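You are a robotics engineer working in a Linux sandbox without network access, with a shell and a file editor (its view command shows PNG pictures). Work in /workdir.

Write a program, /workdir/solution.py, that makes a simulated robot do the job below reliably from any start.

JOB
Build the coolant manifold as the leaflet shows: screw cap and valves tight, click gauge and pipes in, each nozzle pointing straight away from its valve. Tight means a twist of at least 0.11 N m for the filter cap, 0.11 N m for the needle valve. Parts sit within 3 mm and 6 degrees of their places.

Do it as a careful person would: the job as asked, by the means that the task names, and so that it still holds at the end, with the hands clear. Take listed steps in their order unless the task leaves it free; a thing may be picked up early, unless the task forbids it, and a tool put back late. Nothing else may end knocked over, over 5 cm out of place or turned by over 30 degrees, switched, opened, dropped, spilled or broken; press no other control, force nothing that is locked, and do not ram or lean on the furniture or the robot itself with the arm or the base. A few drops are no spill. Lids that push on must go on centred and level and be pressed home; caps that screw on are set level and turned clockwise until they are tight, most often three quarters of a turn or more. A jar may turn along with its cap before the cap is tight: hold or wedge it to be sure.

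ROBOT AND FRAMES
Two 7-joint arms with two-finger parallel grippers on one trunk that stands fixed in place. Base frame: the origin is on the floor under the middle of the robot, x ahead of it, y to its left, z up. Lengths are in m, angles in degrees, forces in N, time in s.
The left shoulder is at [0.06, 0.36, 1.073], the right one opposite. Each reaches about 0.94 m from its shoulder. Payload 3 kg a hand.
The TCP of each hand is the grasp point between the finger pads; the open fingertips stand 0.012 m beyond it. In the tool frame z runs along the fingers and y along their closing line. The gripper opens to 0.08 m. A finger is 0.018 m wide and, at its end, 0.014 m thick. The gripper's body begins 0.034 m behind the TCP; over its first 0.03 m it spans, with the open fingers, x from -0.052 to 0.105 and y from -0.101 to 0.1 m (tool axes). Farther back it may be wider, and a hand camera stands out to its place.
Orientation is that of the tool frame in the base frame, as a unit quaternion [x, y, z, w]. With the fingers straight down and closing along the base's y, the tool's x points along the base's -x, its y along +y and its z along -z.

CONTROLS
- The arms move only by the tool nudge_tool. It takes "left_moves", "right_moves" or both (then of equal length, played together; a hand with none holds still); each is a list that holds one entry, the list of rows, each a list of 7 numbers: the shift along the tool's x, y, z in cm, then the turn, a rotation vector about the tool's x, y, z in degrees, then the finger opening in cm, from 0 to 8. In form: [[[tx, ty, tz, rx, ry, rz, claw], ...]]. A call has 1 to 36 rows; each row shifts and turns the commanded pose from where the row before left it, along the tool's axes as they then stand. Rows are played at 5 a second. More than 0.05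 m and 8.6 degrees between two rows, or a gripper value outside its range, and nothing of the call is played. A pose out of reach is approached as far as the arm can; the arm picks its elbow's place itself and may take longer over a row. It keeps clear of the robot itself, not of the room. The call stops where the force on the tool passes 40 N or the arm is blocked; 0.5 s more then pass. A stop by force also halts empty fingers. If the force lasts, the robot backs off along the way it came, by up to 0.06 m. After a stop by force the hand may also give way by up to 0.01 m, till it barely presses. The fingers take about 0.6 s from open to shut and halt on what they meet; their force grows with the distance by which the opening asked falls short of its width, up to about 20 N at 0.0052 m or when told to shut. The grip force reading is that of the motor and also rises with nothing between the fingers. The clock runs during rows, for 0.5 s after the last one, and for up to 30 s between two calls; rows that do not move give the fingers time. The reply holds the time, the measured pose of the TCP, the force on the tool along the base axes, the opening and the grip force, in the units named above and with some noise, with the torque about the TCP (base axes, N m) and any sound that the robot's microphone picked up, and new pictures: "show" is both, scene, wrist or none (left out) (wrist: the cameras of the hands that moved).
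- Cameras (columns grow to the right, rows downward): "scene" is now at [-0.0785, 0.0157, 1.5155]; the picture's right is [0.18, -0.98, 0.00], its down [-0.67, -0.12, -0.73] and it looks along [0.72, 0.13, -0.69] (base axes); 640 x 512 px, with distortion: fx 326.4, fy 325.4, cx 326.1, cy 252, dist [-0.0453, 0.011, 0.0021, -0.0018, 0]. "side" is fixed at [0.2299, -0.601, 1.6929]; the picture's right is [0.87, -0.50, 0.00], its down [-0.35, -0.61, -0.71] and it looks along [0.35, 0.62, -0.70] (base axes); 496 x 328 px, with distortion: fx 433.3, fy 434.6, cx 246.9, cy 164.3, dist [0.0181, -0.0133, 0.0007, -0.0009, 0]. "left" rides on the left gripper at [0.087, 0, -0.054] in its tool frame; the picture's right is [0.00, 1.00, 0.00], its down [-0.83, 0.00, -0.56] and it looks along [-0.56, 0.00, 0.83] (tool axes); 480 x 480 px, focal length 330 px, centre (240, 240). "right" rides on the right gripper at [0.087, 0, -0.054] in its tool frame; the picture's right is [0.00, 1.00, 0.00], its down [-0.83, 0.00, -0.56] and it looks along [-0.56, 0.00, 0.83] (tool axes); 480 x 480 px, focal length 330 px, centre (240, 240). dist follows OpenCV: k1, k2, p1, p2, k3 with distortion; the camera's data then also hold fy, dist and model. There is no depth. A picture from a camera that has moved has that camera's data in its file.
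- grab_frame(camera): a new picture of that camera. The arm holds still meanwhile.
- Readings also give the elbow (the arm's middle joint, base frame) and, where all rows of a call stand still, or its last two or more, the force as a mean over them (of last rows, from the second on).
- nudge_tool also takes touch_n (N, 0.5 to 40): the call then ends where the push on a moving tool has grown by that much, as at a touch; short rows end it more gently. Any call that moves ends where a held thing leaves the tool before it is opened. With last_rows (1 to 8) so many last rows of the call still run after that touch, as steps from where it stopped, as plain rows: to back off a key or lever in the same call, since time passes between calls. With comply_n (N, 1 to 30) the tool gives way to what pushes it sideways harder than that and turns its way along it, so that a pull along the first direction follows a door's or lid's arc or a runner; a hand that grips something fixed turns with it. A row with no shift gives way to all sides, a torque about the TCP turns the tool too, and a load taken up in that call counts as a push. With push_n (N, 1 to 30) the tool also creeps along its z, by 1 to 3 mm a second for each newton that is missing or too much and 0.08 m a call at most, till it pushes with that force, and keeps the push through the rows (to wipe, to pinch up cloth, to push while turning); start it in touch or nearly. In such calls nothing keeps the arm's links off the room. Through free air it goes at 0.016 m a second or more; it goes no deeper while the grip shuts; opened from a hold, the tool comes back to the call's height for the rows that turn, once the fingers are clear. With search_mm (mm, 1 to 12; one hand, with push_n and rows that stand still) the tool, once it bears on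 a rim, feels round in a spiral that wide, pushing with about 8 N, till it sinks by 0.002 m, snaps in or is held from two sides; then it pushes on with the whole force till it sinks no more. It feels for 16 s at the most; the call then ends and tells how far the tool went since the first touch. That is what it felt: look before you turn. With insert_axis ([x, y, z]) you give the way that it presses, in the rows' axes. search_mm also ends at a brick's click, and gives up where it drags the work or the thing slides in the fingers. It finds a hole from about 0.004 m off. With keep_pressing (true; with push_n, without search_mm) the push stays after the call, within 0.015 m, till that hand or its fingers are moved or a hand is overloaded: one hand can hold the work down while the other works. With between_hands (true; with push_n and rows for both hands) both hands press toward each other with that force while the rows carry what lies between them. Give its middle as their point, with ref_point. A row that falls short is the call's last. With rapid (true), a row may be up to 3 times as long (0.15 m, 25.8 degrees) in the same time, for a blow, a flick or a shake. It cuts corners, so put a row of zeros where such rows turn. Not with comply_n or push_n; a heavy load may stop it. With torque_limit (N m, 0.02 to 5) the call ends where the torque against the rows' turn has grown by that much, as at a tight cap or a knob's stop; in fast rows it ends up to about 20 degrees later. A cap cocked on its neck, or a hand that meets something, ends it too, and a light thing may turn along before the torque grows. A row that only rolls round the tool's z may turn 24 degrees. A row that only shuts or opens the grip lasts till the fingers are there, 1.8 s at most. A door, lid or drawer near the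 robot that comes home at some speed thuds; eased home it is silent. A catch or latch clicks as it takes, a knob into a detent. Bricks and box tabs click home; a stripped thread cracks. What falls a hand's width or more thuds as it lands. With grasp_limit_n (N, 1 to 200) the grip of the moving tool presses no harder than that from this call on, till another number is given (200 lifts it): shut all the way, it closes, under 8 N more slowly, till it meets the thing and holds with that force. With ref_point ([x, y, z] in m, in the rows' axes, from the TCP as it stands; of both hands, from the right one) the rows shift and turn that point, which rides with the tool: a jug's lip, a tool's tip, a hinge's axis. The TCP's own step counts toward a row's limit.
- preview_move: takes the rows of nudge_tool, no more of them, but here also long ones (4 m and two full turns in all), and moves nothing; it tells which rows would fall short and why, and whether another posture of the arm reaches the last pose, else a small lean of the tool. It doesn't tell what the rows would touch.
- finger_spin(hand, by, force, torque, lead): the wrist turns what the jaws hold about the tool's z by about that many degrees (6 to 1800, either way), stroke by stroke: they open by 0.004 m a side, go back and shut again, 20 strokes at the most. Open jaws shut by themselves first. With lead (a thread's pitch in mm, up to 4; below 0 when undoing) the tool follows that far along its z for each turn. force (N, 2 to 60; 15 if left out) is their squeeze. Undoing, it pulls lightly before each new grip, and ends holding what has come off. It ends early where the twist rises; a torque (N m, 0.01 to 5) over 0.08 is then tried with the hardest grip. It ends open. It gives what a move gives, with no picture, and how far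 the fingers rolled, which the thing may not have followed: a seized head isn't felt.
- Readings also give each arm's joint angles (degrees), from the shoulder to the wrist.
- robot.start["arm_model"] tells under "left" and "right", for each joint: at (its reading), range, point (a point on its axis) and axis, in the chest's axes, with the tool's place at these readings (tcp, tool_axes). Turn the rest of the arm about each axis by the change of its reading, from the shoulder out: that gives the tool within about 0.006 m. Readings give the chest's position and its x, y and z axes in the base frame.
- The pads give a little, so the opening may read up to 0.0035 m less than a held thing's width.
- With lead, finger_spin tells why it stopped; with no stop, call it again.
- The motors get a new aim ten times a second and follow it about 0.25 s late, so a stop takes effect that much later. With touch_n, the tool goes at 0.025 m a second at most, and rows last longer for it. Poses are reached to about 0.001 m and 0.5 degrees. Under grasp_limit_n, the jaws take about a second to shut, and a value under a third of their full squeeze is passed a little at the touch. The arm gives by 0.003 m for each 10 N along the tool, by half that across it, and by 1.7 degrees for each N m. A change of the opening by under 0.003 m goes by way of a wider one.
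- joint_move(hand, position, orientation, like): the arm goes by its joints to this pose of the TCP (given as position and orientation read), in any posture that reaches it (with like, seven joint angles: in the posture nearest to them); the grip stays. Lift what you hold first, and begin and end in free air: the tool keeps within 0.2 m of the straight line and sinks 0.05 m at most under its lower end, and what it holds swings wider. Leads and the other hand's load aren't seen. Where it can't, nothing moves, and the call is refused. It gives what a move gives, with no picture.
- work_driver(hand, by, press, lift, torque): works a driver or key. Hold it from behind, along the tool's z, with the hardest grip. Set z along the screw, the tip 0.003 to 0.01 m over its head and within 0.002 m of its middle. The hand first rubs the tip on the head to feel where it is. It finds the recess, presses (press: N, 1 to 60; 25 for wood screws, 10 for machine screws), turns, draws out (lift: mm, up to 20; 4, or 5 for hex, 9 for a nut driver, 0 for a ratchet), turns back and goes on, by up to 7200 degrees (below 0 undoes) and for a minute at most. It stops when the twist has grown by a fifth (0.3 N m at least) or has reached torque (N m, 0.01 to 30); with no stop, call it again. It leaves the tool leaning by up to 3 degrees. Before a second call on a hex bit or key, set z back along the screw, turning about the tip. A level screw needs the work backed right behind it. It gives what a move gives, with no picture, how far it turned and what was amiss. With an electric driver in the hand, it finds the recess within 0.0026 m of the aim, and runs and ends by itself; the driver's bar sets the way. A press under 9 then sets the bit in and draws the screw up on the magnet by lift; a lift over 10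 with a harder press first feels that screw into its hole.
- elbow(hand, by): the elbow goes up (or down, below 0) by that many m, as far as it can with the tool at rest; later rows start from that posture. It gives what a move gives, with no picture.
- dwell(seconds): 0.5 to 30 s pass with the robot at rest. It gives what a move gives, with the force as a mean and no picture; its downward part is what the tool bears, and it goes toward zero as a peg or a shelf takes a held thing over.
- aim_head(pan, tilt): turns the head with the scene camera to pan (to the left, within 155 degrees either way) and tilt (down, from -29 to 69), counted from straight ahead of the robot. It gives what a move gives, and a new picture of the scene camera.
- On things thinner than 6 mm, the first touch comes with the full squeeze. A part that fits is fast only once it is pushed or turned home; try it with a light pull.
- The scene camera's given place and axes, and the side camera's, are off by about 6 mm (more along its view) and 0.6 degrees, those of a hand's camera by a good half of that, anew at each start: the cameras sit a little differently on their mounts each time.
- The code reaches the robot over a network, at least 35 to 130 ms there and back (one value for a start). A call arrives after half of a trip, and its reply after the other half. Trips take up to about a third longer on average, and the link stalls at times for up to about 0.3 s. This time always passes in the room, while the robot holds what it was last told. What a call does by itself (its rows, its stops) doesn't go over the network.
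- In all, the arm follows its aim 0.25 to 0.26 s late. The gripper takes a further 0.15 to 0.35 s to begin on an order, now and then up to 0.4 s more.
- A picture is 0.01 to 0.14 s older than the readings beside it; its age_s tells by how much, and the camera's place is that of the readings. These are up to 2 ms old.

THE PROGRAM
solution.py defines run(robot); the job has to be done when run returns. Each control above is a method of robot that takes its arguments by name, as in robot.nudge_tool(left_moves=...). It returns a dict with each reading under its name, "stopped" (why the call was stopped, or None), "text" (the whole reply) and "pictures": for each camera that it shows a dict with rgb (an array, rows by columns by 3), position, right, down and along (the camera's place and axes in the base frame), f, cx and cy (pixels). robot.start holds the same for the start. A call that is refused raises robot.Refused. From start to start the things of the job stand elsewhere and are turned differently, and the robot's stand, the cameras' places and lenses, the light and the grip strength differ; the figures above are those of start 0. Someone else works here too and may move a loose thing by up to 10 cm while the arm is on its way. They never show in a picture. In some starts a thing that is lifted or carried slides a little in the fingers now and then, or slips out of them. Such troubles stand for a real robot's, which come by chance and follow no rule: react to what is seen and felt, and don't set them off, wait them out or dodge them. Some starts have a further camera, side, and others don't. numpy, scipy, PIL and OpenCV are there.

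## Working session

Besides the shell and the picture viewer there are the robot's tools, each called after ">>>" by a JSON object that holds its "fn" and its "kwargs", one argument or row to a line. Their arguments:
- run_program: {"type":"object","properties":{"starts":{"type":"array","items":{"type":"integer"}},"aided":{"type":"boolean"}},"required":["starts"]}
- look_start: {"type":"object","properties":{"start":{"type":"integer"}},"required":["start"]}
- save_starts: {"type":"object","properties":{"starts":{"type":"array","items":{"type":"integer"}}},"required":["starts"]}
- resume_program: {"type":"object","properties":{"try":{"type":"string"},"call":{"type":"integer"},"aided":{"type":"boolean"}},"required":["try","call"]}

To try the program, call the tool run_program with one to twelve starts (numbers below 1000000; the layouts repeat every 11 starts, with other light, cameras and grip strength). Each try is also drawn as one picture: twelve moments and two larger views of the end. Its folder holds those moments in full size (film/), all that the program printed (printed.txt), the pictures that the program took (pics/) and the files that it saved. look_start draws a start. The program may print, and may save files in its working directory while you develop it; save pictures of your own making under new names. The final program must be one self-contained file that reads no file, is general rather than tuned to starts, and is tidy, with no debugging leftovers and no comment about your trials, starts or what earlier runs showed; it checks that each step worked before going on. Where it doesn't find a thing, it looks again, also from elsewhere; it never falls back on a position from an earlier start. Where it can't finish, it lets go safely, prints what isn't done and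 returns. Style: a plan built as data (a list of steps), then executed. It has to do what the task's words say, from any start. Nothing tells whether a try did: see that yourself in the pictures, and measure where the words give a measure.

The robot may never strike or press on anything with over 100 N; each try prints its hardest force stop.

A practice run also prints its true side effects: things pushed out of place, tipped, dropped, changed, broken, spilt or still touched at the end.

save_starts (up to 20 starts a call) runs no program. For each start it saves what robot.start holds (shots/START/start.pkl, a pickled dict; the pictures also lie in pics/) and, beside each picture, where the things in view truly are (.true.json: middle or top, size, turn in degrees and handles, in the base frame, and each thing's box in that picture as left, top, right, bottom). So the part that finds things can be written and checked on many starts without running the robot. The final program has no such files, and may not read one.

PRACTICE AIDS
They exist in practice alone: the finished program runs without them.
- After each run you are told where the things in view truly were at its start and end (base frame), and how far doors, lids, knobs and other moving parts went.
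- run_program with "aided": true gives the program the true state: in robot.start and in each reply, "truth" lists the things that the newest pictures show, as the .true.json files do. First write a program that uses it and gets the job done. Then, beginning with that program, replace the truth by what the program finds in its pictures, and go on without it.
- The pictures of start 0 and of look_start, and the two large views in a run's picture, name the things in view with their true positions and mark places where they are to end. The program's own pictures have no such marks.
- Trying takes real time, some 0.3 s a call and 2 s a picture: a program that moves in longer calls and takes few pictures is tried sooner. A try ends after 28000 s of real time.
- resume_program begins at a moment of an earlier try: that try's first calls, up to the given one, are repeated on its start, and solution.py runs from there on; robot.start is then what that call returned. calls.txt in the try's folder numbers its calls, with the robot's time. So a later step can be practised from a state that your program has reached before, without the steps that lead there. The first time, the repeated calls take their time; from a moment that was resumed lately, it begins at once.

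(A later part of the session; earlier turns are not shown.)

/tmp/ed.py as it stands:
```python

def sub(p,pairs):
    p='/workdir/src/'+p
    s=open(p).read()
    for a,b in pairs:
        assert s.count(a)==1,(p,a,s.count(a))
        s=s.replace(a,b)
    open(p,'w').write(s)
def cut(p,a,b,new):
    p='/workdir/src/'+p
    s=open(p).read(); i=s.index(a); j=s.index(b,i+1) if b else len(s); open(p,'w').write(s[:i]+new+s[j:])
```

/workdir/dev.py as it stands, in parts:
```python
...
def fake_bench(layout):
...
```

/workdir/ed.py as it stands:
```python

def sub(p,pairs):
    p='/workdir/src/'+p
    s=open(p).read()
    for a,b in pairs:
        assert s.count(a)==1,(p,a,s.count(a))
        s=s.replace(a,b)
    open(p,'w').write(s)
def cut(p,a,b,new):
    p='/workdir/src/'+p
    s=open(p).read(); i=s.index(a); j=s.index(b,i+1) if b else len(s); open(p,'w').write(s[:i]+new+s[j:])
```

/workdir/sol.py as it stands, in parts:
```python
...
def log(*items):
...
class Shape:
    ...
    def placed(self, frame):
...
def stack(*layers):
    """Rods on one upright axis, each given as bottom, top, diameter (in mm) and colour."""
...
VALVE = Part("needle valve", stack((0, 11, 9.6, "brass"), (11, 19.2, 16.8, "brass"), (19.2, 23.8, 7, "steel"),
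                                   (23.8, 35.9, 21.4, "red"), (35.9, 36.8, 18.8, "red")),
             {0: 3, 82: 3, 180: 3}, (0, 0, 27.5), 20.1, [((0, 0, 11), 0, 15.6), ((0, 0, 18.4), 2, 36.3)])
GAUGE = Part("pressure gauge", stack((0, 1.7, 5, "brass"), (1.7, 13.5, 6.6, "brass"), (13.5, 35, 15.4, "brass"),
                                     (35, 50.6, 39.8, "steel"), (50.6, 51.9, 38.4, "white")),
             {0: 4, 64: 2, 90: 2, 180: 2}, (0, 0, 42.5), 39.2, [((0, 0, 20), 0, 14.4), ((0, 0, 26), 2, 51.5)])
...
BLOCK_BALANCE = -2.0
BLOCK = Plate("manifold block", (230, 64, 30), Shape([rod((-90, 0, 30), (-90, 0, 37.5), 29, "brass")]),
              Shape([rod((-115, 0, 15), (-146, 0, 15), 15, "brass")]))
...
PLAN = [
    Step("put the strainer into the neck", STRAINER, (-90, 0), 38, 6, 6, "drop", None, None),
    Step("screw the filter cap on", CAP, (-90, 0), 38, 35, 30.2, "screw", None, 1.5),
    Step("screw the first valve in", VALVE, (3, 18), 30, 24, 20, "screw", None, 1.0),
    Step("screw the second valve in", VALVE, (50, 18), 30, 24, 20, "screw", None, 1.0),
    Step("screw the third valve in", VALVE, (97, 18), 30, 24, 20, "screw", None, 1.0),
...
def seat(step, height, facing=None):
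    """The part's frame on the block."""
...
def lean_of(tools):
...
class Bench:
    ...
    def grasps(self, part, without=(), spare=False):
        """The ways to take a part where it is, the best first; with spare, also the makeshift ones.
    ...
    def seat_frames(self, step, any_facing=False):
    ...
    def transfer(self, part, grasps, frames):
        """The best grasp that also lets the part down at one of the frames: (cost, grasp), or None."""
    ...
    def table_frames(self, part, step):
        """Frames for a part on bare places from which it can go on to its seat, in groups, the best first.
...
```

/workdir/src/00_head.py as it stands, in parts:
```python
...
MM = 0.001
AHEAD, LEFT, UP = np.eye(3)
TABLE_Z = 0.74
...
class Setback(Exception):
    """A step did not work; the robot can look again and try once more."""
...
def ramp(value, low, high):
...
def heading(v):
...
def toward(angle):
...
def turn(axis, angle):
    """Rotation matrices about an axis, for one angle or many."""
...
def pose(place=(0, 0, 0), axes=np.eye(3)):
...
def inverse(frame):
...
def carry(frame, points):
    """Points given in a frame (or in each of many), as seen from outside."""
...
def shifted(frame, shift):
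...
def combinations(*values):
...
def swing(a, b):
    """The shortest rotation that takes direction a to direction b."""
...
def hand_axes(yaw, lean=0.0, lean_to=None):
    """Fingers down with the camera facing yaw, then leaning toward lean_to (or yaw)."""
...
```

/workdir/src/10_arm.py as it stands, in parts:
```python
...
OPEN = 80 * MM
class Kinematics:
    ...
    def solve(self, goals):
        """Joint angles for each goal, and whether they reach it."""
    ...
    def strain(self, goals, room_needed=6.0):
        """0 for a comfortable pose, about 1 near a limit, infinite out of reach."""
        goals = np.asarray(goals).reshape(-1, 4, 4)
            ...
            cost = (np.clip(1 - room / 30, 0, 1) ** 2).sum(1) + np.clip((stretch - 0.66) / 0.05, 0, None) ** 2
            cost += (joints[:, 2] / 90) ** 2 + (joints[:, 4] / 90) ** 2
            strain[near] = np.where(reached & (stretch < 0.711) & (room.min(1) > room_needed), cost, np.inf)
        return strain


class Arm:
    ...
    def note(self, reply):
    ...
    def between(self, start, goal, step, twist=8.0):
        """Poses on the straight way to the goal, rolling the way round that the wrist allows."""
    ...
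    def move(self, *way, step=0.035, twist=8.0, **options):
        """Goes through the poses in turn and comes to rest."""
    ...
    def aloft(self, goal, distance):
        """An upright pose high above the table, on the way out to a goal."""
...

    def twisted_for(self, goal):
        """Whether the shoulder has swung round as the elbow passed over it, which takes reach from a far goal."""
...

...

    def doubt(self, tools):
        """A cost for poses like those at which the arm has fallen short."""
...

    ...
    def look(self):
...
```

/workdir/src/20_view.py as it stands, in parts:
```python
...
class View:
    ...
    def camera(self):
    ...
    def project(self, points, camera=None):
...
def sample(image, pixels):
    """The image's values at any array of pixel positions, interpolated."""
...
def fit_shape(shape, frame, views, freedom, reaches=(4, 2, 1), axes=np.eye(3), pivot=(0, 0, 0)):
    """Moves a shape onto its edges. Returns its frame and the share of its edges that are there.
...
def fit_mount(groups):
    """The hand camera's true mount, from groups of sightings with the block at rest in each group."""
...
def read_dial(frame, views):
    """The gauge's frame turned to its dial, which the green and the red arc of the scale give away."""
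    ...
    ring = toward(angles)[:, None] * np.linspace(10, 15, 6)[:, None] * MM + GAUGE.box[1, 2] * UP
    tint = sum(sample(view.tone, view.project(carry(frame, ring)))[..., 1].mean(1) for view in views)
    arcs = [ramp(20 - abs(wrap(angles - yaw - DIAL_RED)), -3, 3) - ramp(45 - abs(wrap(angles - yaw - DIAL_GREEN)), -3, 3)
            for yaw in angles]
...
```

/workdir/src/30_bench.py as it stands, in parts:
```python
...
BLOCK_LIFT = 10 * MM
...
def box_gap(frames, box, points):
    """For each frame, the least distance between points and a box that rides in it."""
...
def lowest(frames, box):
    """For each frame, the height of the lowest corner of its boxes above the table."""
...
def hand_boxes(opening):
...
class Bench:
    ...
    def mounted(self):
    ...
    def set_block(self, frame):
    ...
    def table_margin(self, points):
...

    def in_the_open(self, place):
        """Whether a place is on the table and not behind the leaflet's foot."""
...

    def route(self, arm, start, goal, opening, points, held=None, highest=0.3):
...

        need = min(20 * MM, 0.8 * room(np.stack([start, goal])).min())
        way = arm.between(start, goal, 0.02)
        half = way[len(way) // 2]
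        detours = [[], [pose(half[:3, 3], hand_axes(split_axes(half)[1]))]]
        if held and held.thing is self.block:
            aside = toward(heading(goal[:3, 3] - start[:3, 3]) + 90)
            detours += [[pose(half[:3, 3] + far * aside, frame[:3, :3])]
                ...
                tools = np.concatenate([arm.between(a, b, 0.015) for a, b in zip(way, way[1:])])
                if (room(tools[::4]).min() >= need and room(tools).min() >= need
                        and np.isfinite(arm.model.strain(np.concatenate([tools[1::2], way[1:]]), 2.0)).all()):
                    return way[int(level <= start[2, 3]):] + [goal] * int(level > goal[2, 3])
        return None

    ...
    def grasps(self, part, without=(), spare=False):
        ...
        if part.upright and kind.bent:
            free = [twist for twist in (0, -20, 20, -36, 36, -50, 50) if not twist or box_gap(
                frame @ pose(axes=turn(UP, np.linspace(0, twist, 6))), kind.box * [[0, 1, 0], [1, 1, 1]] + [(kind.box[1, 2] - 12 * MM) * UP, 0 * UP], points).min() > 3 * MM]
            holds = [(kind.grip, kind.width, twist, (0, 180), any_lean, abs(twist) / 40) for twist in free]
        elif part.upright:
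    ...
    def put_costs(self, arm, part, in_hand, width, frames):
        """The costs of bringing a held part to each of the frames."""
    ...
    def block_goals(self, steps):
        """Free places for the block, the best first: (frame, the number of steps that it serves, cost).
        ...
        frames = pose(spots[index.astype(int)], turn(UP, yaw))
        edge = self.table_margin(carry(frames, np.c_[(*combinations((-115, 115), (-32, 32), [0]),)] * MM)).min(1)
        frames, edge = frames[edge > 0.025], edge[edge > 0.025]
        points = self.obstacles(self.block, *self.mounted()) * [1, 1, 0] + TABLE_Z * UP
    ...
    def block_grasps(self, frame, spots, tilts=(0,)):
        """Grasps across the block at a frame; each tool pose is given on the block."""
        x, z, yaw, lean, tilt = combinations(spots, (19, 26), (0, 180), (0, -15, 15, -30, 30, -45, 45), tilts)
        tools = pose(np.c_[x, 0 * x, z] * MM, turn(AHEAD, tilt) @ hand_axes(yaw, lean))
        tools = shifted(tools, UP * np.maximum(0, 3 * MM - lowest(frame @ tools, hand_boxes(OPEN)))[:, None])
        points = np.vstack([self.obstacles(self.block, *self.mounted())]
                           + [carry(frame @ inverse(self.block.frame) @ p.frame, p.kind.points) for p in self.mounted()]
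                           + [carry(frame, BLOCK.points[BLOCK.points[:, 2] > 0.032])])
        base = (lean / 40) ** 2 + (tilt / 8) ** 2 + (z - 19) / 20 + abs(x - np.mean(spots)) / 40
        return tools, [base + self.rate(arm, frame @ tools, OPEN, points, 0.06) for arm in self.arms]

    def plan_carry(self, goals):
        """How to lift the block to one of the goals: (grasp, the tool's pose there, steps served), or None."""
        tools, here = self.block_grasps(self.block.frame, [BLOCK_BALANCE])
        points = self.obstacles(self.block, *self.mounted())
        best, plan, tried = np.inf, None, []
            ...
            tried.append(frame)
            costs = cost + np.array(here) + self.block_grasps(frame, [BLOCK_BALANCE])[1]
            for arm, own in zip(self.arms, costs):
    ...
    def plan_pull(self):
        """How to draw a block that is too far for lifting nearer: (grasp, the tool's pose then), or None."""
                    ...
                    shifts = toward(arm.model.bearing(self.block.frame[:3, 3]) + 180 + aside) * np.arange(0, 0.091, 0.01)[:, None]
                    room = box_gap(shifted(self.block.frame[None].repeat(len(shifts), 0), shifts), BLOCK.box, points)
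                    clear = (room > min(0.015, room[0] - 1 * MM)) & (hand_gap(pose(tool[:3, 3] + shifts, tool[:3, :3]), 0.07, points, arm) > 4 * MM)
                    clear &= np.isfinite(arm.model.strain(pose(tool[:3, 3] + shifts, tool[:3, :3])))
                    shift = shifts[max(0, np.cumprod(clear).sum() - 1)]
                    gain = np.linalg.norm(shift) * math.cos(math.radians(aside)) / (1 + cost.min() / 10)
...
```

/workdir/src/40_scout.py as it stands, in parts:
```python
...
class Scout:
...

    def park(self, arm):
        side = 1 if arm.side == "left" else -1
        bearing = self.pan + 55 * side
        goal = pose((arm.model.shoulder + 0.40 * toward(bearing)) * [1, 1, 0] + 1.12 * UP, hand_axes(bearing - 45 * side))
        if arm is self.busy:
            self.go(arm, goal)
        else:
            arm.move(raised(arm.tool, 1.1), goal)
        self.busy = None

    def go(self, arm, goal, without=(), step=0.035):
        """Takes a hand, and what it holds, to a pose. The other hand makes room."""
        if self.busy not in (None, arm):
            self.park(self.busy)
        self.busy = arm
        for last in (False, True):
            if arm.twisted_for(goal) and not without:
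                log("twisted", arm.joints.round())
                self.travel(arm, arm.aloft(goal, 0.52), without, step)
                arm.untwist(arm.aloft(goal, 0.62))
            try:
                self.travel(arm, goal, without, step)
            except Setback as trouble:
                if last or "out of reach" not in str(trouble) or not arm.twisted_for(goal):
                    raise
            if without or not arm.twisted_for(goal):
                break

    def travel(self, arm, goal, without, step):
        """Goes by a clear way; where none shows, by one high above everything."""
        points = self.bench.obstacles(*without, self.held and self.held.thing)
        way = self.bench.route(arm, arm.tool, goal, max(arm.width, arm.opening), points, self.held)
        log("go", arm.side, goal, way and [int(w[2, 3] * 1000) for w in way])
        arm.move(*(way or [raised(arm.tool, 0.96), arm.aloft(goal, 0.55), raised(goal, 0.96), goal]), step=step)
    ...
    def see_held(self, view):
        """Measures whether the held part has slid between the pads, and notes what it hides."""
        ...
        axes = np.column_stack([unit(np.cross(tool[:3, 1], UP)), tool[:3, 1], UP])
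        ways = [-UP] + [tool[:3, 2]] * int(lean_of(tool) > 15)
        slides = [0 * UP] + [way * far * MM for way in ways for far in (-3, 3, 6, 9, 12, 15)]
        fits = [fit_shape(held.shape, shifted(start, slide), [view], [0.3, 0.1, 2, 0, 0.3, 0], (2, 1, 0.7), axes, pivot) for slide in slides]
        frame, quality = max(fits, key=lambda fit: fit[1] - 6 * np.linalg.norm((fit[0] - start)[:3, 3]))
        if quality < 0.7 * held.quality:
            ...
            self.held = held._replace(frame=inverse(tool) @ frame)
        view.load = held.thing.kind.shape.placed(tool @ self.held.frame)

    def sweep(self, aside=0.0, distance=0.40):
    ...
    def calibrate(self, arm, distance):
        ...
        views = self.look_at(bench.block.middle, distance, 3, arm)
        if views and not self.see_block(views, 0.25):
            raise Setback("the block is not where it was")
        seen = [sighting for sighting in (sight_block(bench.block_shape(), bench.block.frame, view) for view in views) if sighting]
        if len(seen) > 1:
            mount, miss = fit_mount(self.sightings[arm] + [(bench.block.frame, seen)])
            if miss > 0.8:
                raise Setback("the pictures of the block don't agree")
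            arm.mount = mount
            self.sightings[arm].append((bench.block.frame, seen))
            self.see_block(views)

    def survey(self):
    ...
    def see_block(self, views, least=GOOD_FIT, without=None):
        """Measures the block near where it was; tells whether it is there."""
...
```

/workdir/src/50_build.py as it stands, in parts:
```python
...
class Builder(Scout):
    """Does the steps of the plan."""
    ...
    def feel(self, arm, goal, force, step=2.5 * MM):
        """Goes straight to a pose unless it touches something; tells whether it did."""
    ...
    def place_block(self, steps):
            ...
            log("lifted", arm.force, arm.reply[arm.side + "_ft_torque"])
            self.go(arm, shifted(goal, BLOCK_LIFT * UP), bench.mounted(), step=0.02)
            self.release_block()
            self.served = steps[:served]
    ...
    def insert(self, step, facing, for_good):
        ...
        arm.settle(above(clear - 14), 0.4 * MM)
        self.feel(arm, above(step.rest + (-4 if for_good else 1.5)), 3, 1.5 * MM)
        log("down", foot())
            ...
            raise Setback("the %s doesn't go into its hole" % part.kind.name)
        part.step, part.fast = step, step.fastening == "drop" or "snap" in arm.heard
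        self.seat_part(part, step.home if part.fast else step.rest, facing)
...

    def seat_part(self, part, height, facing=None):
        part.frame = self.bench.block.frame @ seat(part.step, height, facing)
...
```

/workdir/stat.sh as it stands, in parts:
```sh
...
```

View /tmp/a.png

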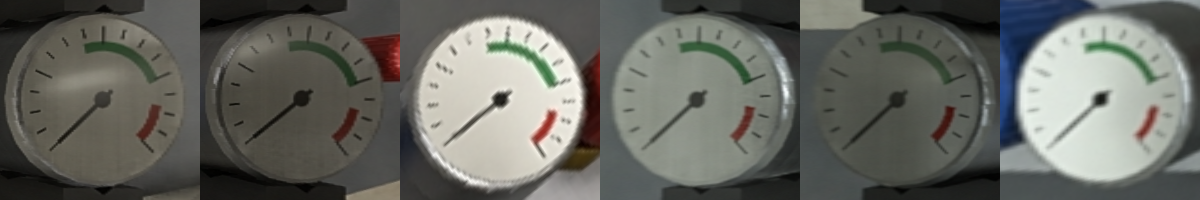

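```bash
cd /workdir && cat t6.py; cat > t7.py <<'E'
from dev import *
b=fake_bench(0); b.unknown=.045
b.block.frame=pose([.645,-.321,.74],turn(UP,75))@pose([.0155,0,0])
for p,s in zip(b.parts[:2],PLAN): p.step=s; p.frame=b.block.frame@seat(s,s.home)
vs=[p for p in b.parts if p.kind is VALVE]
p=min(vs,key=lambda p:p.frame[1,3]); p.step=PLAN[2]; p.frame=b.block.frame@seat(PLAN[2],20)
for p in vs:
    if p.step: continue
    g=b.grasps(p,spare=True); print(p.frame[:3,3],len(g),[(x.arm.side,round(x.cost,1),lean_of(x.tool).round()) for x in g[:3]], {x.arm.side for x in g})
    print('direct',b.transfer(p,g,b.seat_frames(PLAN[3],True)))
    for fr in b.table_frames(p,PLAN[3]):
        t=b.transfer(p,g,fr); print(fr[0][:3,3].round(3),len(fr),t and t[0])
E
python3 t7.py
```

```text
import sys; sys.path.insert(0,'/workdir')
from dev import *
sol.log=lambda *a:None
for L in map(int,sys.argv[1:]):
    b=fake_bench(L); B=Builder.__new__(Builder); B.bench=b; t=time.time()
    for p in b.parts:
        if p.kind.bent: p.sunk=.02
    goals=b.block_goals(PLAN); c=b.plan_carry(goals)
    if c:
        g,goal,served=c; F=goal@inverse(g.tool)@b.block.frame
        way=b.route(g.arm,shifted(g.tool,.01*UP),shifted(goal,.01*UP),.064,b.obstacles(b.block),Held(g.arm,b.block,inverse(g.tool)@b.block.frame))
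        print(L,'carry %.1f'%g.cost,g.arm.side,F[:2,3].round(2),heading(F[:3,0]).round(),'served',served,'rise',round(max(w[2,3] for w in way)-goal[2,3],3),'t%.0f'%(time.time()-t)); b.set_block(F)
    else: print(L,'none'); continue
    out=[]
    for st in PLAN[:served]:
        p=[p for p in b.parts if p.kind is st.part and not p.step][0]
        g=B.choose_grasp(p,st)
        out.append('%s%.1f/%d%s'%(g.arm.side[0],g.cost,lean_of(g.tool),'' if g.sure else '?') if g else 'NONE')
        p.step=st; B.seat_part(p,st.home)
    print('   ',*out,'t%.0f'%(time.time()-t))
[0.606 0.369 0.74 ] 179 [('left', np.float64(0.0), np.float64(0.0)), ('left', np.float64(0.0), np.float64(0.0)), ('left', np.float64(0.0), np.float64(0.0))] {'left'}
direct (np.float64(1.906976052355085), Grasp(cost=np.float64(1.3134869634827913), arm=<sol.Arm object at 0x7ff1aa4a4ad0>, tool=array([[-8.62729916e-01,  8.71557427e-02, -4.98097349e-01,
         6.07992389e-01],
       [ 7.54790873e-02,  9.96194698e-01,  4.35778714e-02,
         3.68825689e-01],
       [ 5.00000000e-01,  3.36107756e-17, -8.66025404e-01,
         7.70964102e-01],
       [ 0.00000000e+00,  0.00000000e+00,  0.00000000e+00,
         1.00000000e+00]]), frame=array([[-2.24143868e-01, -8.36516304e-01,  5.00000000e-01,
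        -1.37500000e-02],
       [-9.65925826e-01,  2.58819045e-01,  3.36107756e-17,
         0.00000000e+00],
       [-1.29409523e-01, -4.82962913e-01, -8.66025404e-01,
         2.78156986e-02],
       [ 0.00000000e+00,  0.00000000e+00,  0.00000000e+00,
         1.00000000e+00]]), width=0.020100000000000003, opening=0.0361, sure=np.True_))
[0.63 0.05 0.74] 24 2.2447953764505738e-08
[ 0.63 -0.04  0.74] 24 2.0787798840927784e-08
[0.63 0.14 0.74] 24 2.4049169614199806e-08
[0.72 0.02 0.74] 24 0.00037611097566130595
[ 0.78 -0.37  0.74] 24 None
[0.647 0.043 0.747] 9 None
[ 0.646 -0.049  0.747] 9 None
[0.647 0.134 0.747] 9 None
[0.736 0.011 0.747] 9 None
[ 0.789 -0.386  0.747] 9 None
[0.745 0.214 0.74 ] 166 [('left', np.float64(0.0), np.float64(0.0)), ('left', np.float64(0.0), np.float64(0.0)), ('left', np.float64(0.0), np.float64(0.0))] {'left'}
direct (np.float64(1.9252072494356378), Grasp(cost=np.float64(1.3356591963101596), arm=<sol.Arm object at 0x7ff1aa4a4ad0>, tool=array([[-8.23639104e-01,  3.09016994e-01,  4.75528258e-01,
         7.43097887e-01],
       [ 2.67616567e-01,  9.51056516e-01, -1.54508497e-01,
         2.14618034e-01],
       [-5.00000000e-01,  3.10331475e-17, -8.66025404e-01,
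         7.70964102e-01],
       [ 0.00000000e+00,  0.00000000e+00,  0.00000000e+00,
         1.00000000e+00]]), frame=array([[ 4.33012702e-01, -7.50000000e-01, -5.00000000e-01,
         1.37500000e-02],
       [-8.66025404e-01, -5.00000000e-01,  3.10331475e-17,
         0.00000000e+00],
       [-2.50000000e-01,  4.33012702e-01, -8.66025404e-01,
         2.78156986e-02],
       [ 0.00000000e+00,  0.00000000e+00,  0.00000000e+00,
         1.00000000e+00]]), width=0.020100000000000003, opening=0.0361, sure=np.True_))
[0.63 0.05 0.74] 24 1.4299661748090834e-08
[ 0.63 -0.04  0.74] 24 1.2638511162521278e-08
[0.63 0.14 0.74] 24 1.589990097315442e-08
[0.72 0.02 0.74] 24 0.00037610282666313097
[ 0.78 -0.37  0.74] 24 None
[0.647 0.043 0.747] 9 None
[ 0.646 -0.049  0.747] 9 None
[0.647 0.134 0.747] 9 None
[0.736 0.011 0.747] 9 None
[ 0.789 -0.386  0.747] 9 None
```

```bash
cd /workdir && python3 - <<'E'
exec(open('/tmp/ed.py').read())
sub('10_arm.py',[
('''            cost += (joints[:, 2] / 90) ** 2 + (joints[:, 4] / 90) ** 2
''','''            cost += (joints[:, 2] / 90) ** 2 + (joints[:, 4] / 90) ** 2 + 1.5 * ramp(joints[:, 1], 14, 2) ** 2
'''),
('''        """0 for a comfortable pose, about 1 near a limit, infinite out of reach."""''',
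 '''        """0 for an easy pose, about 1 near a limit or with the elbow over the shoulder, infinite out of reach."""'''),
])
cut('10_arm.py','    def twisted_for','    def doubt','''    def twist(self, goal):
        """How far the elbow has swung out of its usual place, where that takes reach from a goal."""
        return abs(self.joints[2]) if self.model.solve(goal[None])[0][0, 1] > 12 else 0.0

    def raise_elbow(self):
        self.note(self.robot.elbow(hand=self.side, by=0.15))
        log("ELBOW", self.joints.round(), self.reply["stopped"], self.reply["t"])

    def swing_to(self, goal):
        """Goes through free air by the joints, into the usual posture; where that is refused, in a straight line."""
        try:
            self.note(self.robot.joint_move(hand=self.side, position=goal[:3, 3].tolist(),
                                            orientation=Rotation.from_matrix(goal[:3, :3]).as_quat().tolist(),
                                            like=self.model.solve(goal[None])[0][0].tolist()))
        except self.robot.Refused as why:
            log("REFUSED", why)
            self.move(goal)
        log("   go swing", self.joints.round(), self.reply["stopped"], self.reply["t"])

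''')
cut('40_scout.py','    def park(self','    def travel','''    def park(self, arm):
        side = 1 if arm.side == "left" else -1
        bearing = self.pan + 55 * side
        if arm is self.busy:
            self.travel(arm, arm.aloft(arm.tool, 0.62))
        arm.swing_to(pose((arm.model.shoulder + 0.40 * toward(bearing)) * [1, 1, 0] + 1.12 * UP, hand_axes(bearing - 45 * side)))
        self.busy = None

    def go(self, arm, goal, step=0.035):
        """Takes a hand, and what it holds, to a pose, with the elbow up. The other hand makes room."""
        if self.busy is not arm:
            if self.busy:
                self.park(self.busy)
            self.busy = arm
            arm.swing_to(arm.aloft(goal, 0.62))
        for last in (False, True):
            if arm.twist(goal) > 90:
                log("twisted", arm.joints.round())
                self.travel(arm, arm.aloft(goal, 0.52))
                arm.swing_to(arm.aloft(goal, 0.62))
            try:
                self.travel(arm, goal, step)
                if arm.twist(goal) <= 90:
                    break
            except Setback as trouble:
                if last or "out of reach" not in str(trouble):
                    raise
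                arm.raise_elbow()
        if arm.twist(goal) > 20:
            log("elbow", arm.joints.round(), arm.reply["t"])
            arm.raise_elbow()

''')
sub('40_scout.py',[('def travel(self, arm, goal, without, step):','def travel(self, arm, goal, step=0.035, without=()):'),
('''        if views and not self.see_block(views, 0.25):
            raise Setback("the block is not where it was")
        seen =''','''        seen ='''),
('''        if len(seen) > 1:
            mount, miss = fit_mount(self.sightings[arm] + [(bench.block.frame, seen)])
            if miss > 0.8:
                raise Setback("the pictures of the block don't agree")
            arm.mount = mount
            self.sightings[arm].append((bench.block.frame, seen))
            self.see_block(views)
''','''        log("calibrate", arm.side, len(views), len(seen))
        if len(seen) > 1:
            mount, miss = fit_mount(self.sightings[arm] + [(bench.block.frame, seen)])
            if miss > 0.8:
                raise Setback("the pictures of the block don't agree")
            arm.mount = mount
            self.sightings[arm].append((bench.block.frame, seen))
        if len(views) > 1 and not (self.sightings[arm] and self.see_block(views)):
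            raise Setback("the block is not where it was")
'''),
])
cut('40_scout.py','        ways = [-UP]','        frame, quality = max(fits, key=lambda fit: fit[1] - 6','''        fits = [fit_shape(held.shape, shifted(start, -slide * MM * UP), [view], [0.1, 0.1, 2, 0, 0, 0], (2, 1, 0.7), axes, pivot)
                for slide in range(-3, 16, 3)]
''')
sub('40_scout.py',[('''        view.load = held.thing.kind.shape.placed(tool @ self.held.frame)
''','''        if held.thing.kind is GAUGE and held.sure:
            self.held = held._replace(frame=inverse(tool) @ read_dial(tool @ self.held.frame, [view]))
        view.load = held.thing.kind.shape.placed(tool @ self.held.frame)
''')])
sub('20_view.py',[('''    tint = sum(sample(view.tone, view.project(carry(frame, ring)))[..., 1].mean(1) for view in views)
''','''    dials = [fit_shape(GAUGE.shape.above(34 * MM), frame, [view], [1, 1, 0, 0, 0, 0], (2, 1, 0.7))[0] for view in views]
    tint = sum(sample(view.tone, view.project(carry(dial, ring)))[..., 1].mean(1) for view, dial in zip(views, dials))
''')])
sub('50_build.py',[('''            self.go(arm, shifted(goal, BLOCK_LIFT * UP), bench.mounted(), step=0.02)
''','''            self.travel(arm, shifted(goal, BLOCK_LIFT * UP), 0.02, bench.mounted())
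''')])
cut('50_build.py','        self.feel(arm, above(step.rest + (-4','        part.step, part.fast = step, step.fastening','''        touched = self.feel(arm, above(step.rest + (-7 if for_good else 1.5)), 3, 1.5 * MM)
        log("down", foot())
        if touched and for_good and step.rest + 1.5 < foot() < step.rim - 1.5:
            self.press(arm, 7, 3)
        if touched and foot() > step.rest + (1.8 if for_good else 4):
            self.press(arm, 8 if for_good else 2, 2, search_mm=4)
            log("searched", foot(), arm.reply["text"].split("first touch")[-1][:30])
        for force in (10, 16):
            if touched and for_good and step.fastening == "click" and "snap" not in arm.heard and -3 < foot() - step.rest < 4:
                self.press(arm, force, 2)
        log("in", foot(), arm.heard)
        if "snap" not in arm.heard and not -5 < foot() - step.rest < 4:
            if part.kind.bent and abs(foot() - step.rim) < 7:
                self.gauge_foot(step.rim * MM)
            arm.move(shifted(arm.tool, (clear - foot()) * MM * UP), step=5 * MM)
            raise Setback("the %s doesn't go into its hole" % part.kind.name)
''')
sub('50_build.py',[('''    def seat_part(self''','''    def gauge_foot(self, height):
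        """The held part stands on something of a known height; with a picture, that tells where its foot is."""
        arm = self.held.arm
        view = arm.look()
        self.see_held(view)
        frame, pads = arm.tool @ self.held.frame, arm.tool[:3, 3]
        ray = frame[:3, 3] - view.camera[:3, 3]
        foot = frame[:3, 3] + ray * (TABLE_Z + height - frame[2, 3]) / ray[2]
        log("foot", (foot - frame[:3, 3]) / MM)
        self.held = self.held._replace(frame=inverse(arm.tool) @ pose(foot, swing(frame[:3, 3] - pads, foot - pads) @ frame[:3, :3]))

    def seat_part(self''')])
sub('30_bench.py',[
('''        need = min(20 * MM, 0.8 * room(np.stack([start, goal])).min())
        way = arm.between(start, goal, 0.02)
''','''        def clear(tools):
            off = tools[:, None] - ends
            away = np.linalg.norm(off[..., :2, 3], axis=-1) + 0.05 * np.linalg.norm(off[..., :3, 0], axis=-1)
            return np.all(room(tools) >= np.minimum((at_ends + 0.1 * away).min(1), 8 * MM if with_block else 20 * MM))

        ends, with_block = np.stack([start, goal]), held and held.thing is self.block
        at_ends = 0.8 * room(ends)
        way = arm.between(start, goal, 0.02)
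'''),
('''        if held and held.thing is self.block:
            aside''','''        if with_block:
            aside'''),
('''                if (room(tools[::4]).min() >= need and room(tools).min() >= need
                        and np.isfinite(arm.model.strain(np.concatenate([tools[1::2], way[1:]]), 2.0)).all()):
''','''                if clear(tools[::4]) and clear(tools) and np.isfinite(arm.model.strain([*tools[1::2], *way[1:]], 2.0)).all():
'''),
('''            free = [twist for twist in (0, -20, 20, -36, 36, -50, 50) if not twist or box_gap(
                frame @ pose(axes=turn(UP, np.linspace(0, twist, 6))), kind.box * [[0, 1, 0], [1, 1, 1]] + [(kind.box[1, 2] - 12 * MM) * UP, 0 * UP], points).min() > 3 * MM]
''','''            spout = np.array([[0, kind.box[0, 1], kind.box[1, 2] - 12 * MM], kind.box[1] + 0.06 * UP])
            free = [twist for twist in (0, -12, 12, -24, 24, -36, 36, -50, 50)
                    if not twist or box_gap(frame @ pose(axes=turn(UP, np.linspace(0, twist, 6))), spout, points).min() > 5 * MM]
'''),
('''        x, z, yaw, lean, tilt = combinations(spots, (19, 26), (0, 180), (0, -15, 15, -30, 30, -45, 45), tilts)
''','''        x, z, yaw, lean, tilt = combinations(spots, (19, 27), (0, 180), (0, -12, 12, -22, 22, -32, 32, -42, 42), tilts)
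'''),
('''        tools = shifted(tools, UP * np.maximum(0, 3 * MM - lowest(frame @ tools, hand_boxes(OPEN)))[:, None])
''',''),
('''                           + [carry(frame, BLOCK.points[BLOCK.points[:, 2] > 0.032])])
        base = (lean / 40) ** 2 + (tilt / 8) ** 2 + (z - 19) / 20 + abs(x - np.mean(spots)) / 40
''','''                           + [carry(frame, BLOCK.points)])
        base = (lean / 40) ** 2 + (tilt / 8) ** 2 + (z - 19) / 20 + abs(x - BLOCK_BALANCE) / (40 if len(tilts) > 1 else 6)
'''),
('''        tools, here = self.block_grasps(self.block.frame, [BLOCK_BALANCE])
''','''        spots = BLOCK_BALANCE + np.array([0, 7, 12] if self.mounted() else [0])
        tools, here = self.block_grasps(self.block.frame, spots)
'''),
('self.block_grasps(frame, [BLOCK_BALANCE])[1]','self.block_grasps(frame, spots)[1]'),
('''        edge = self.table_margin(carry(frames, np.c_[(*combinations((-115, 115), (-32, 32), [0]),)] * MM)).min(1)
''','''        edge = self.block_margin(frames)
'''),
('''    def in_the_open(''','''    def block_margin(self, frames):
        return self.table_margin(carry(frames, np.column_stack(combinations((-115, 115), (-32, 32), [0])) * MM)).min(1)

    def in_the_open('''),
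('''                    room = box_gap(shifted(self.block.frame[None].repeat(len(shifts), 0), shifts), BLOCK.box, points)
''','''                    frames = shifted(self.block.frame[None].repeat(len(shifts), 0), shifts)
                    room = box_gap(frames, BLOCK.box, points)
'''),
('''                    clear &= np.isfinite(arm.model.strain(pose(tool[:3, 3] + shifts, tool[:3, :3])))
''','''                    clear &= np.isfinite(arm.model.strain(pose(tool[:3, 3] + shifts, tool[:3, :3]))) & (self.block_margin(frames) > 0.04)
'''),
])
E
cat > t6.py <<'E'
import sys; sys.path.insert(0,'/workdir')
from dev import *
sol.log=lambda *a:None
for L in map(int,sys.argv[1:]):
    b=fake_bench(L); B=Builder.__new__(Builder); B.bench=b; t=time.time(); b.unknown=.045
    if L==5: b.arms=b.arms[1:]
    for p in b.parts:
        if p.kind.bent: p.sunk=.02
    todo=list(PLAN); out=[]
    for _ in range(6):
        if not todo: break
        goals=b.block_goals(todo); c=None if goals and goals[0][0] is b.block.frame else b.plan_carry(goals)
        st=[s for f,s,_ in goals if f is b.block.frame]
        if c:
            g,goal,served=c; F=goal@inverse(g.tool)@b.block.frame
            out.append('| carry %.1f %s x%.0f l%.0f -> %s %.0f:'%(g.cost,g.arm.side[0],(inverse(b.block.frame)@g.tool)[0,3]*1000,lean_of(g.tool),F[:2,3].round(2),heading(F[:3,0]))); b.set_block(F)
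        elif st: served=st[0]; out.append('| stay')
        else:
            p=b.plan_pull()
            if not p: out.append('STUCK'); break
            d=p[1][:3,3]-p[0].tool[:3,3]; b.set_block(shifted(b.block.frame,d)); out.append('| pull %s'%d[:2].round(2)); continue
        for s in todo[:served]:
            p=[p for p in b.parts if p.kind is s.part and not p.step][0]
            g=B.choose_grasp(p,s)
            direct=g and np.isfinite(b.put_costs(g.arm,p,g.frame,g.width,b.seat_frames(s)).min())
            out.append('%s%.1f/%d%s%s'%(g.arm.side[0],g.cost,lean_of(g.tool),'' if g.sure else '?','' if direct else '*') if g else 'NONE')
            p.step=s; B.seat_part(p,s.home)
        todo=todo[served:]
    print(L,*out,'t%.0f'%(time.time()-t),flush=True)
E
sh build.sh; (python3 t6.py 0 1 2 3 4 5 > /tmp/o1 2>&1 & python3 t6.py 6 7 8 9 10 > /tmp/o2 2>&1; wait); cat /tmp/o1 /tmp/o2
```

```text
0 | carry 17.2 l x-2 l12 -> [0.7  0.02] 15: l0.0/0 r0.0/0 l0.0/0 | carry 6.9 l x-2 l0 -> [ 0.63 -0.05] 90: l0.0/0 l0.0/0 l0.9/19 r2.3/19 r0.1/4 r0.3/4 t32
1 | carry 4.9 l x-2 l0 -> [0.61 0.14] 90: r0.0/0 r0.0/0 l0.0/0 l0.0/0 l0.0/0 l0.0/0 r3.2/35 r1.2/19 r4.0/39 t22
2 | pull [-0.05 -0.01] | carry 19.2 l x-2 l12 -> [0.72 0.61] -0: l0.0/0 | carry 10.4 l x-2 l12 -> [0.64 0.01] 90: r0.0/0 l0.0/0 l0.0/0 l0.0/0 l0.0/0 r2.4/24 r1.6/24 r0.8/14 t62
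3 | carry 11.8 l x-2 l12 -> [0.7  0.13] 45: r0.0/0 r0.0/0 l0.0/0 l0.0/0 l0.6/9 l3.1/19?* | carry 8.8 l x5 l0 -> [0.65 0.03] -90: r2.3/19 r0.0/0 r1.0/19 t40
4 | carry 4.8 l x-2 l0 -> [0.65 0.08] 90: r0.0/0 r0.0/0 l0.7/9 l0.0/0 l0.0/0 l0.0/0 r2.3/19 r0.0/4 r1.2/24 t17
5 | carry 6.9 r x-2 l12 -> [ 0.61 -0.45] -165: r0.0/0 r0.6/0 r0.0/0 r0.0/0 r0.0/0 r2.6/29 r2.8/19 r0.0/0 r0.3/4 t25
6 | carry 8.8 l x-2 l12 -> [0.69 0.17] 106: l0.7/0 r0.6/9 l0.0/0 l0.0/0 l0.0/0 l0.8/9 r3.1/39 r2.4/39 l2.5/29 t16
7 | pull [-0.07  0.02] | carry 20.8 l x-2 l22 -> [0.67 0.53] -90: l0.0/0 l0.0/0 l0.0/0 l0.0/0 l0.0/0 l0.0/0 | carry 10.1 l x5 l0 -> [0.67 0.  ] -90: r2.3/19 r0.0/0 r0.6/4 t35
8 | carry 4.4 l x-2 l0 -> [0.67 0.08] -105: l0.0/0 l0.0/0 l0.0/0 l0.7/9 l0.0/0 l0.4/0 r2.4/19 r0.0/0 r0.2/4 t19
9 | carry 9.9 l x-2 l12 -> [ 0.61 -0.05] -90: r0.0/0 l0.7/9 l0.9/9 l0.0/0 l0.0/0 l0.0/0 r2.4/19 r0.0/0 r0.4/4 t20
10 | carry 11.6 l x-2 l12 -> [ 0.63 -0.05] 90: l0.0/0 r0.0/0 l0.0/0 l4.8/4?* l2.9/24? l0.0/0 r2.3/19 r0.0/0 r0.0/0 t18
```

```bash
cd /workdir && cp sol.py solution.py
```

```text
(no output)
```

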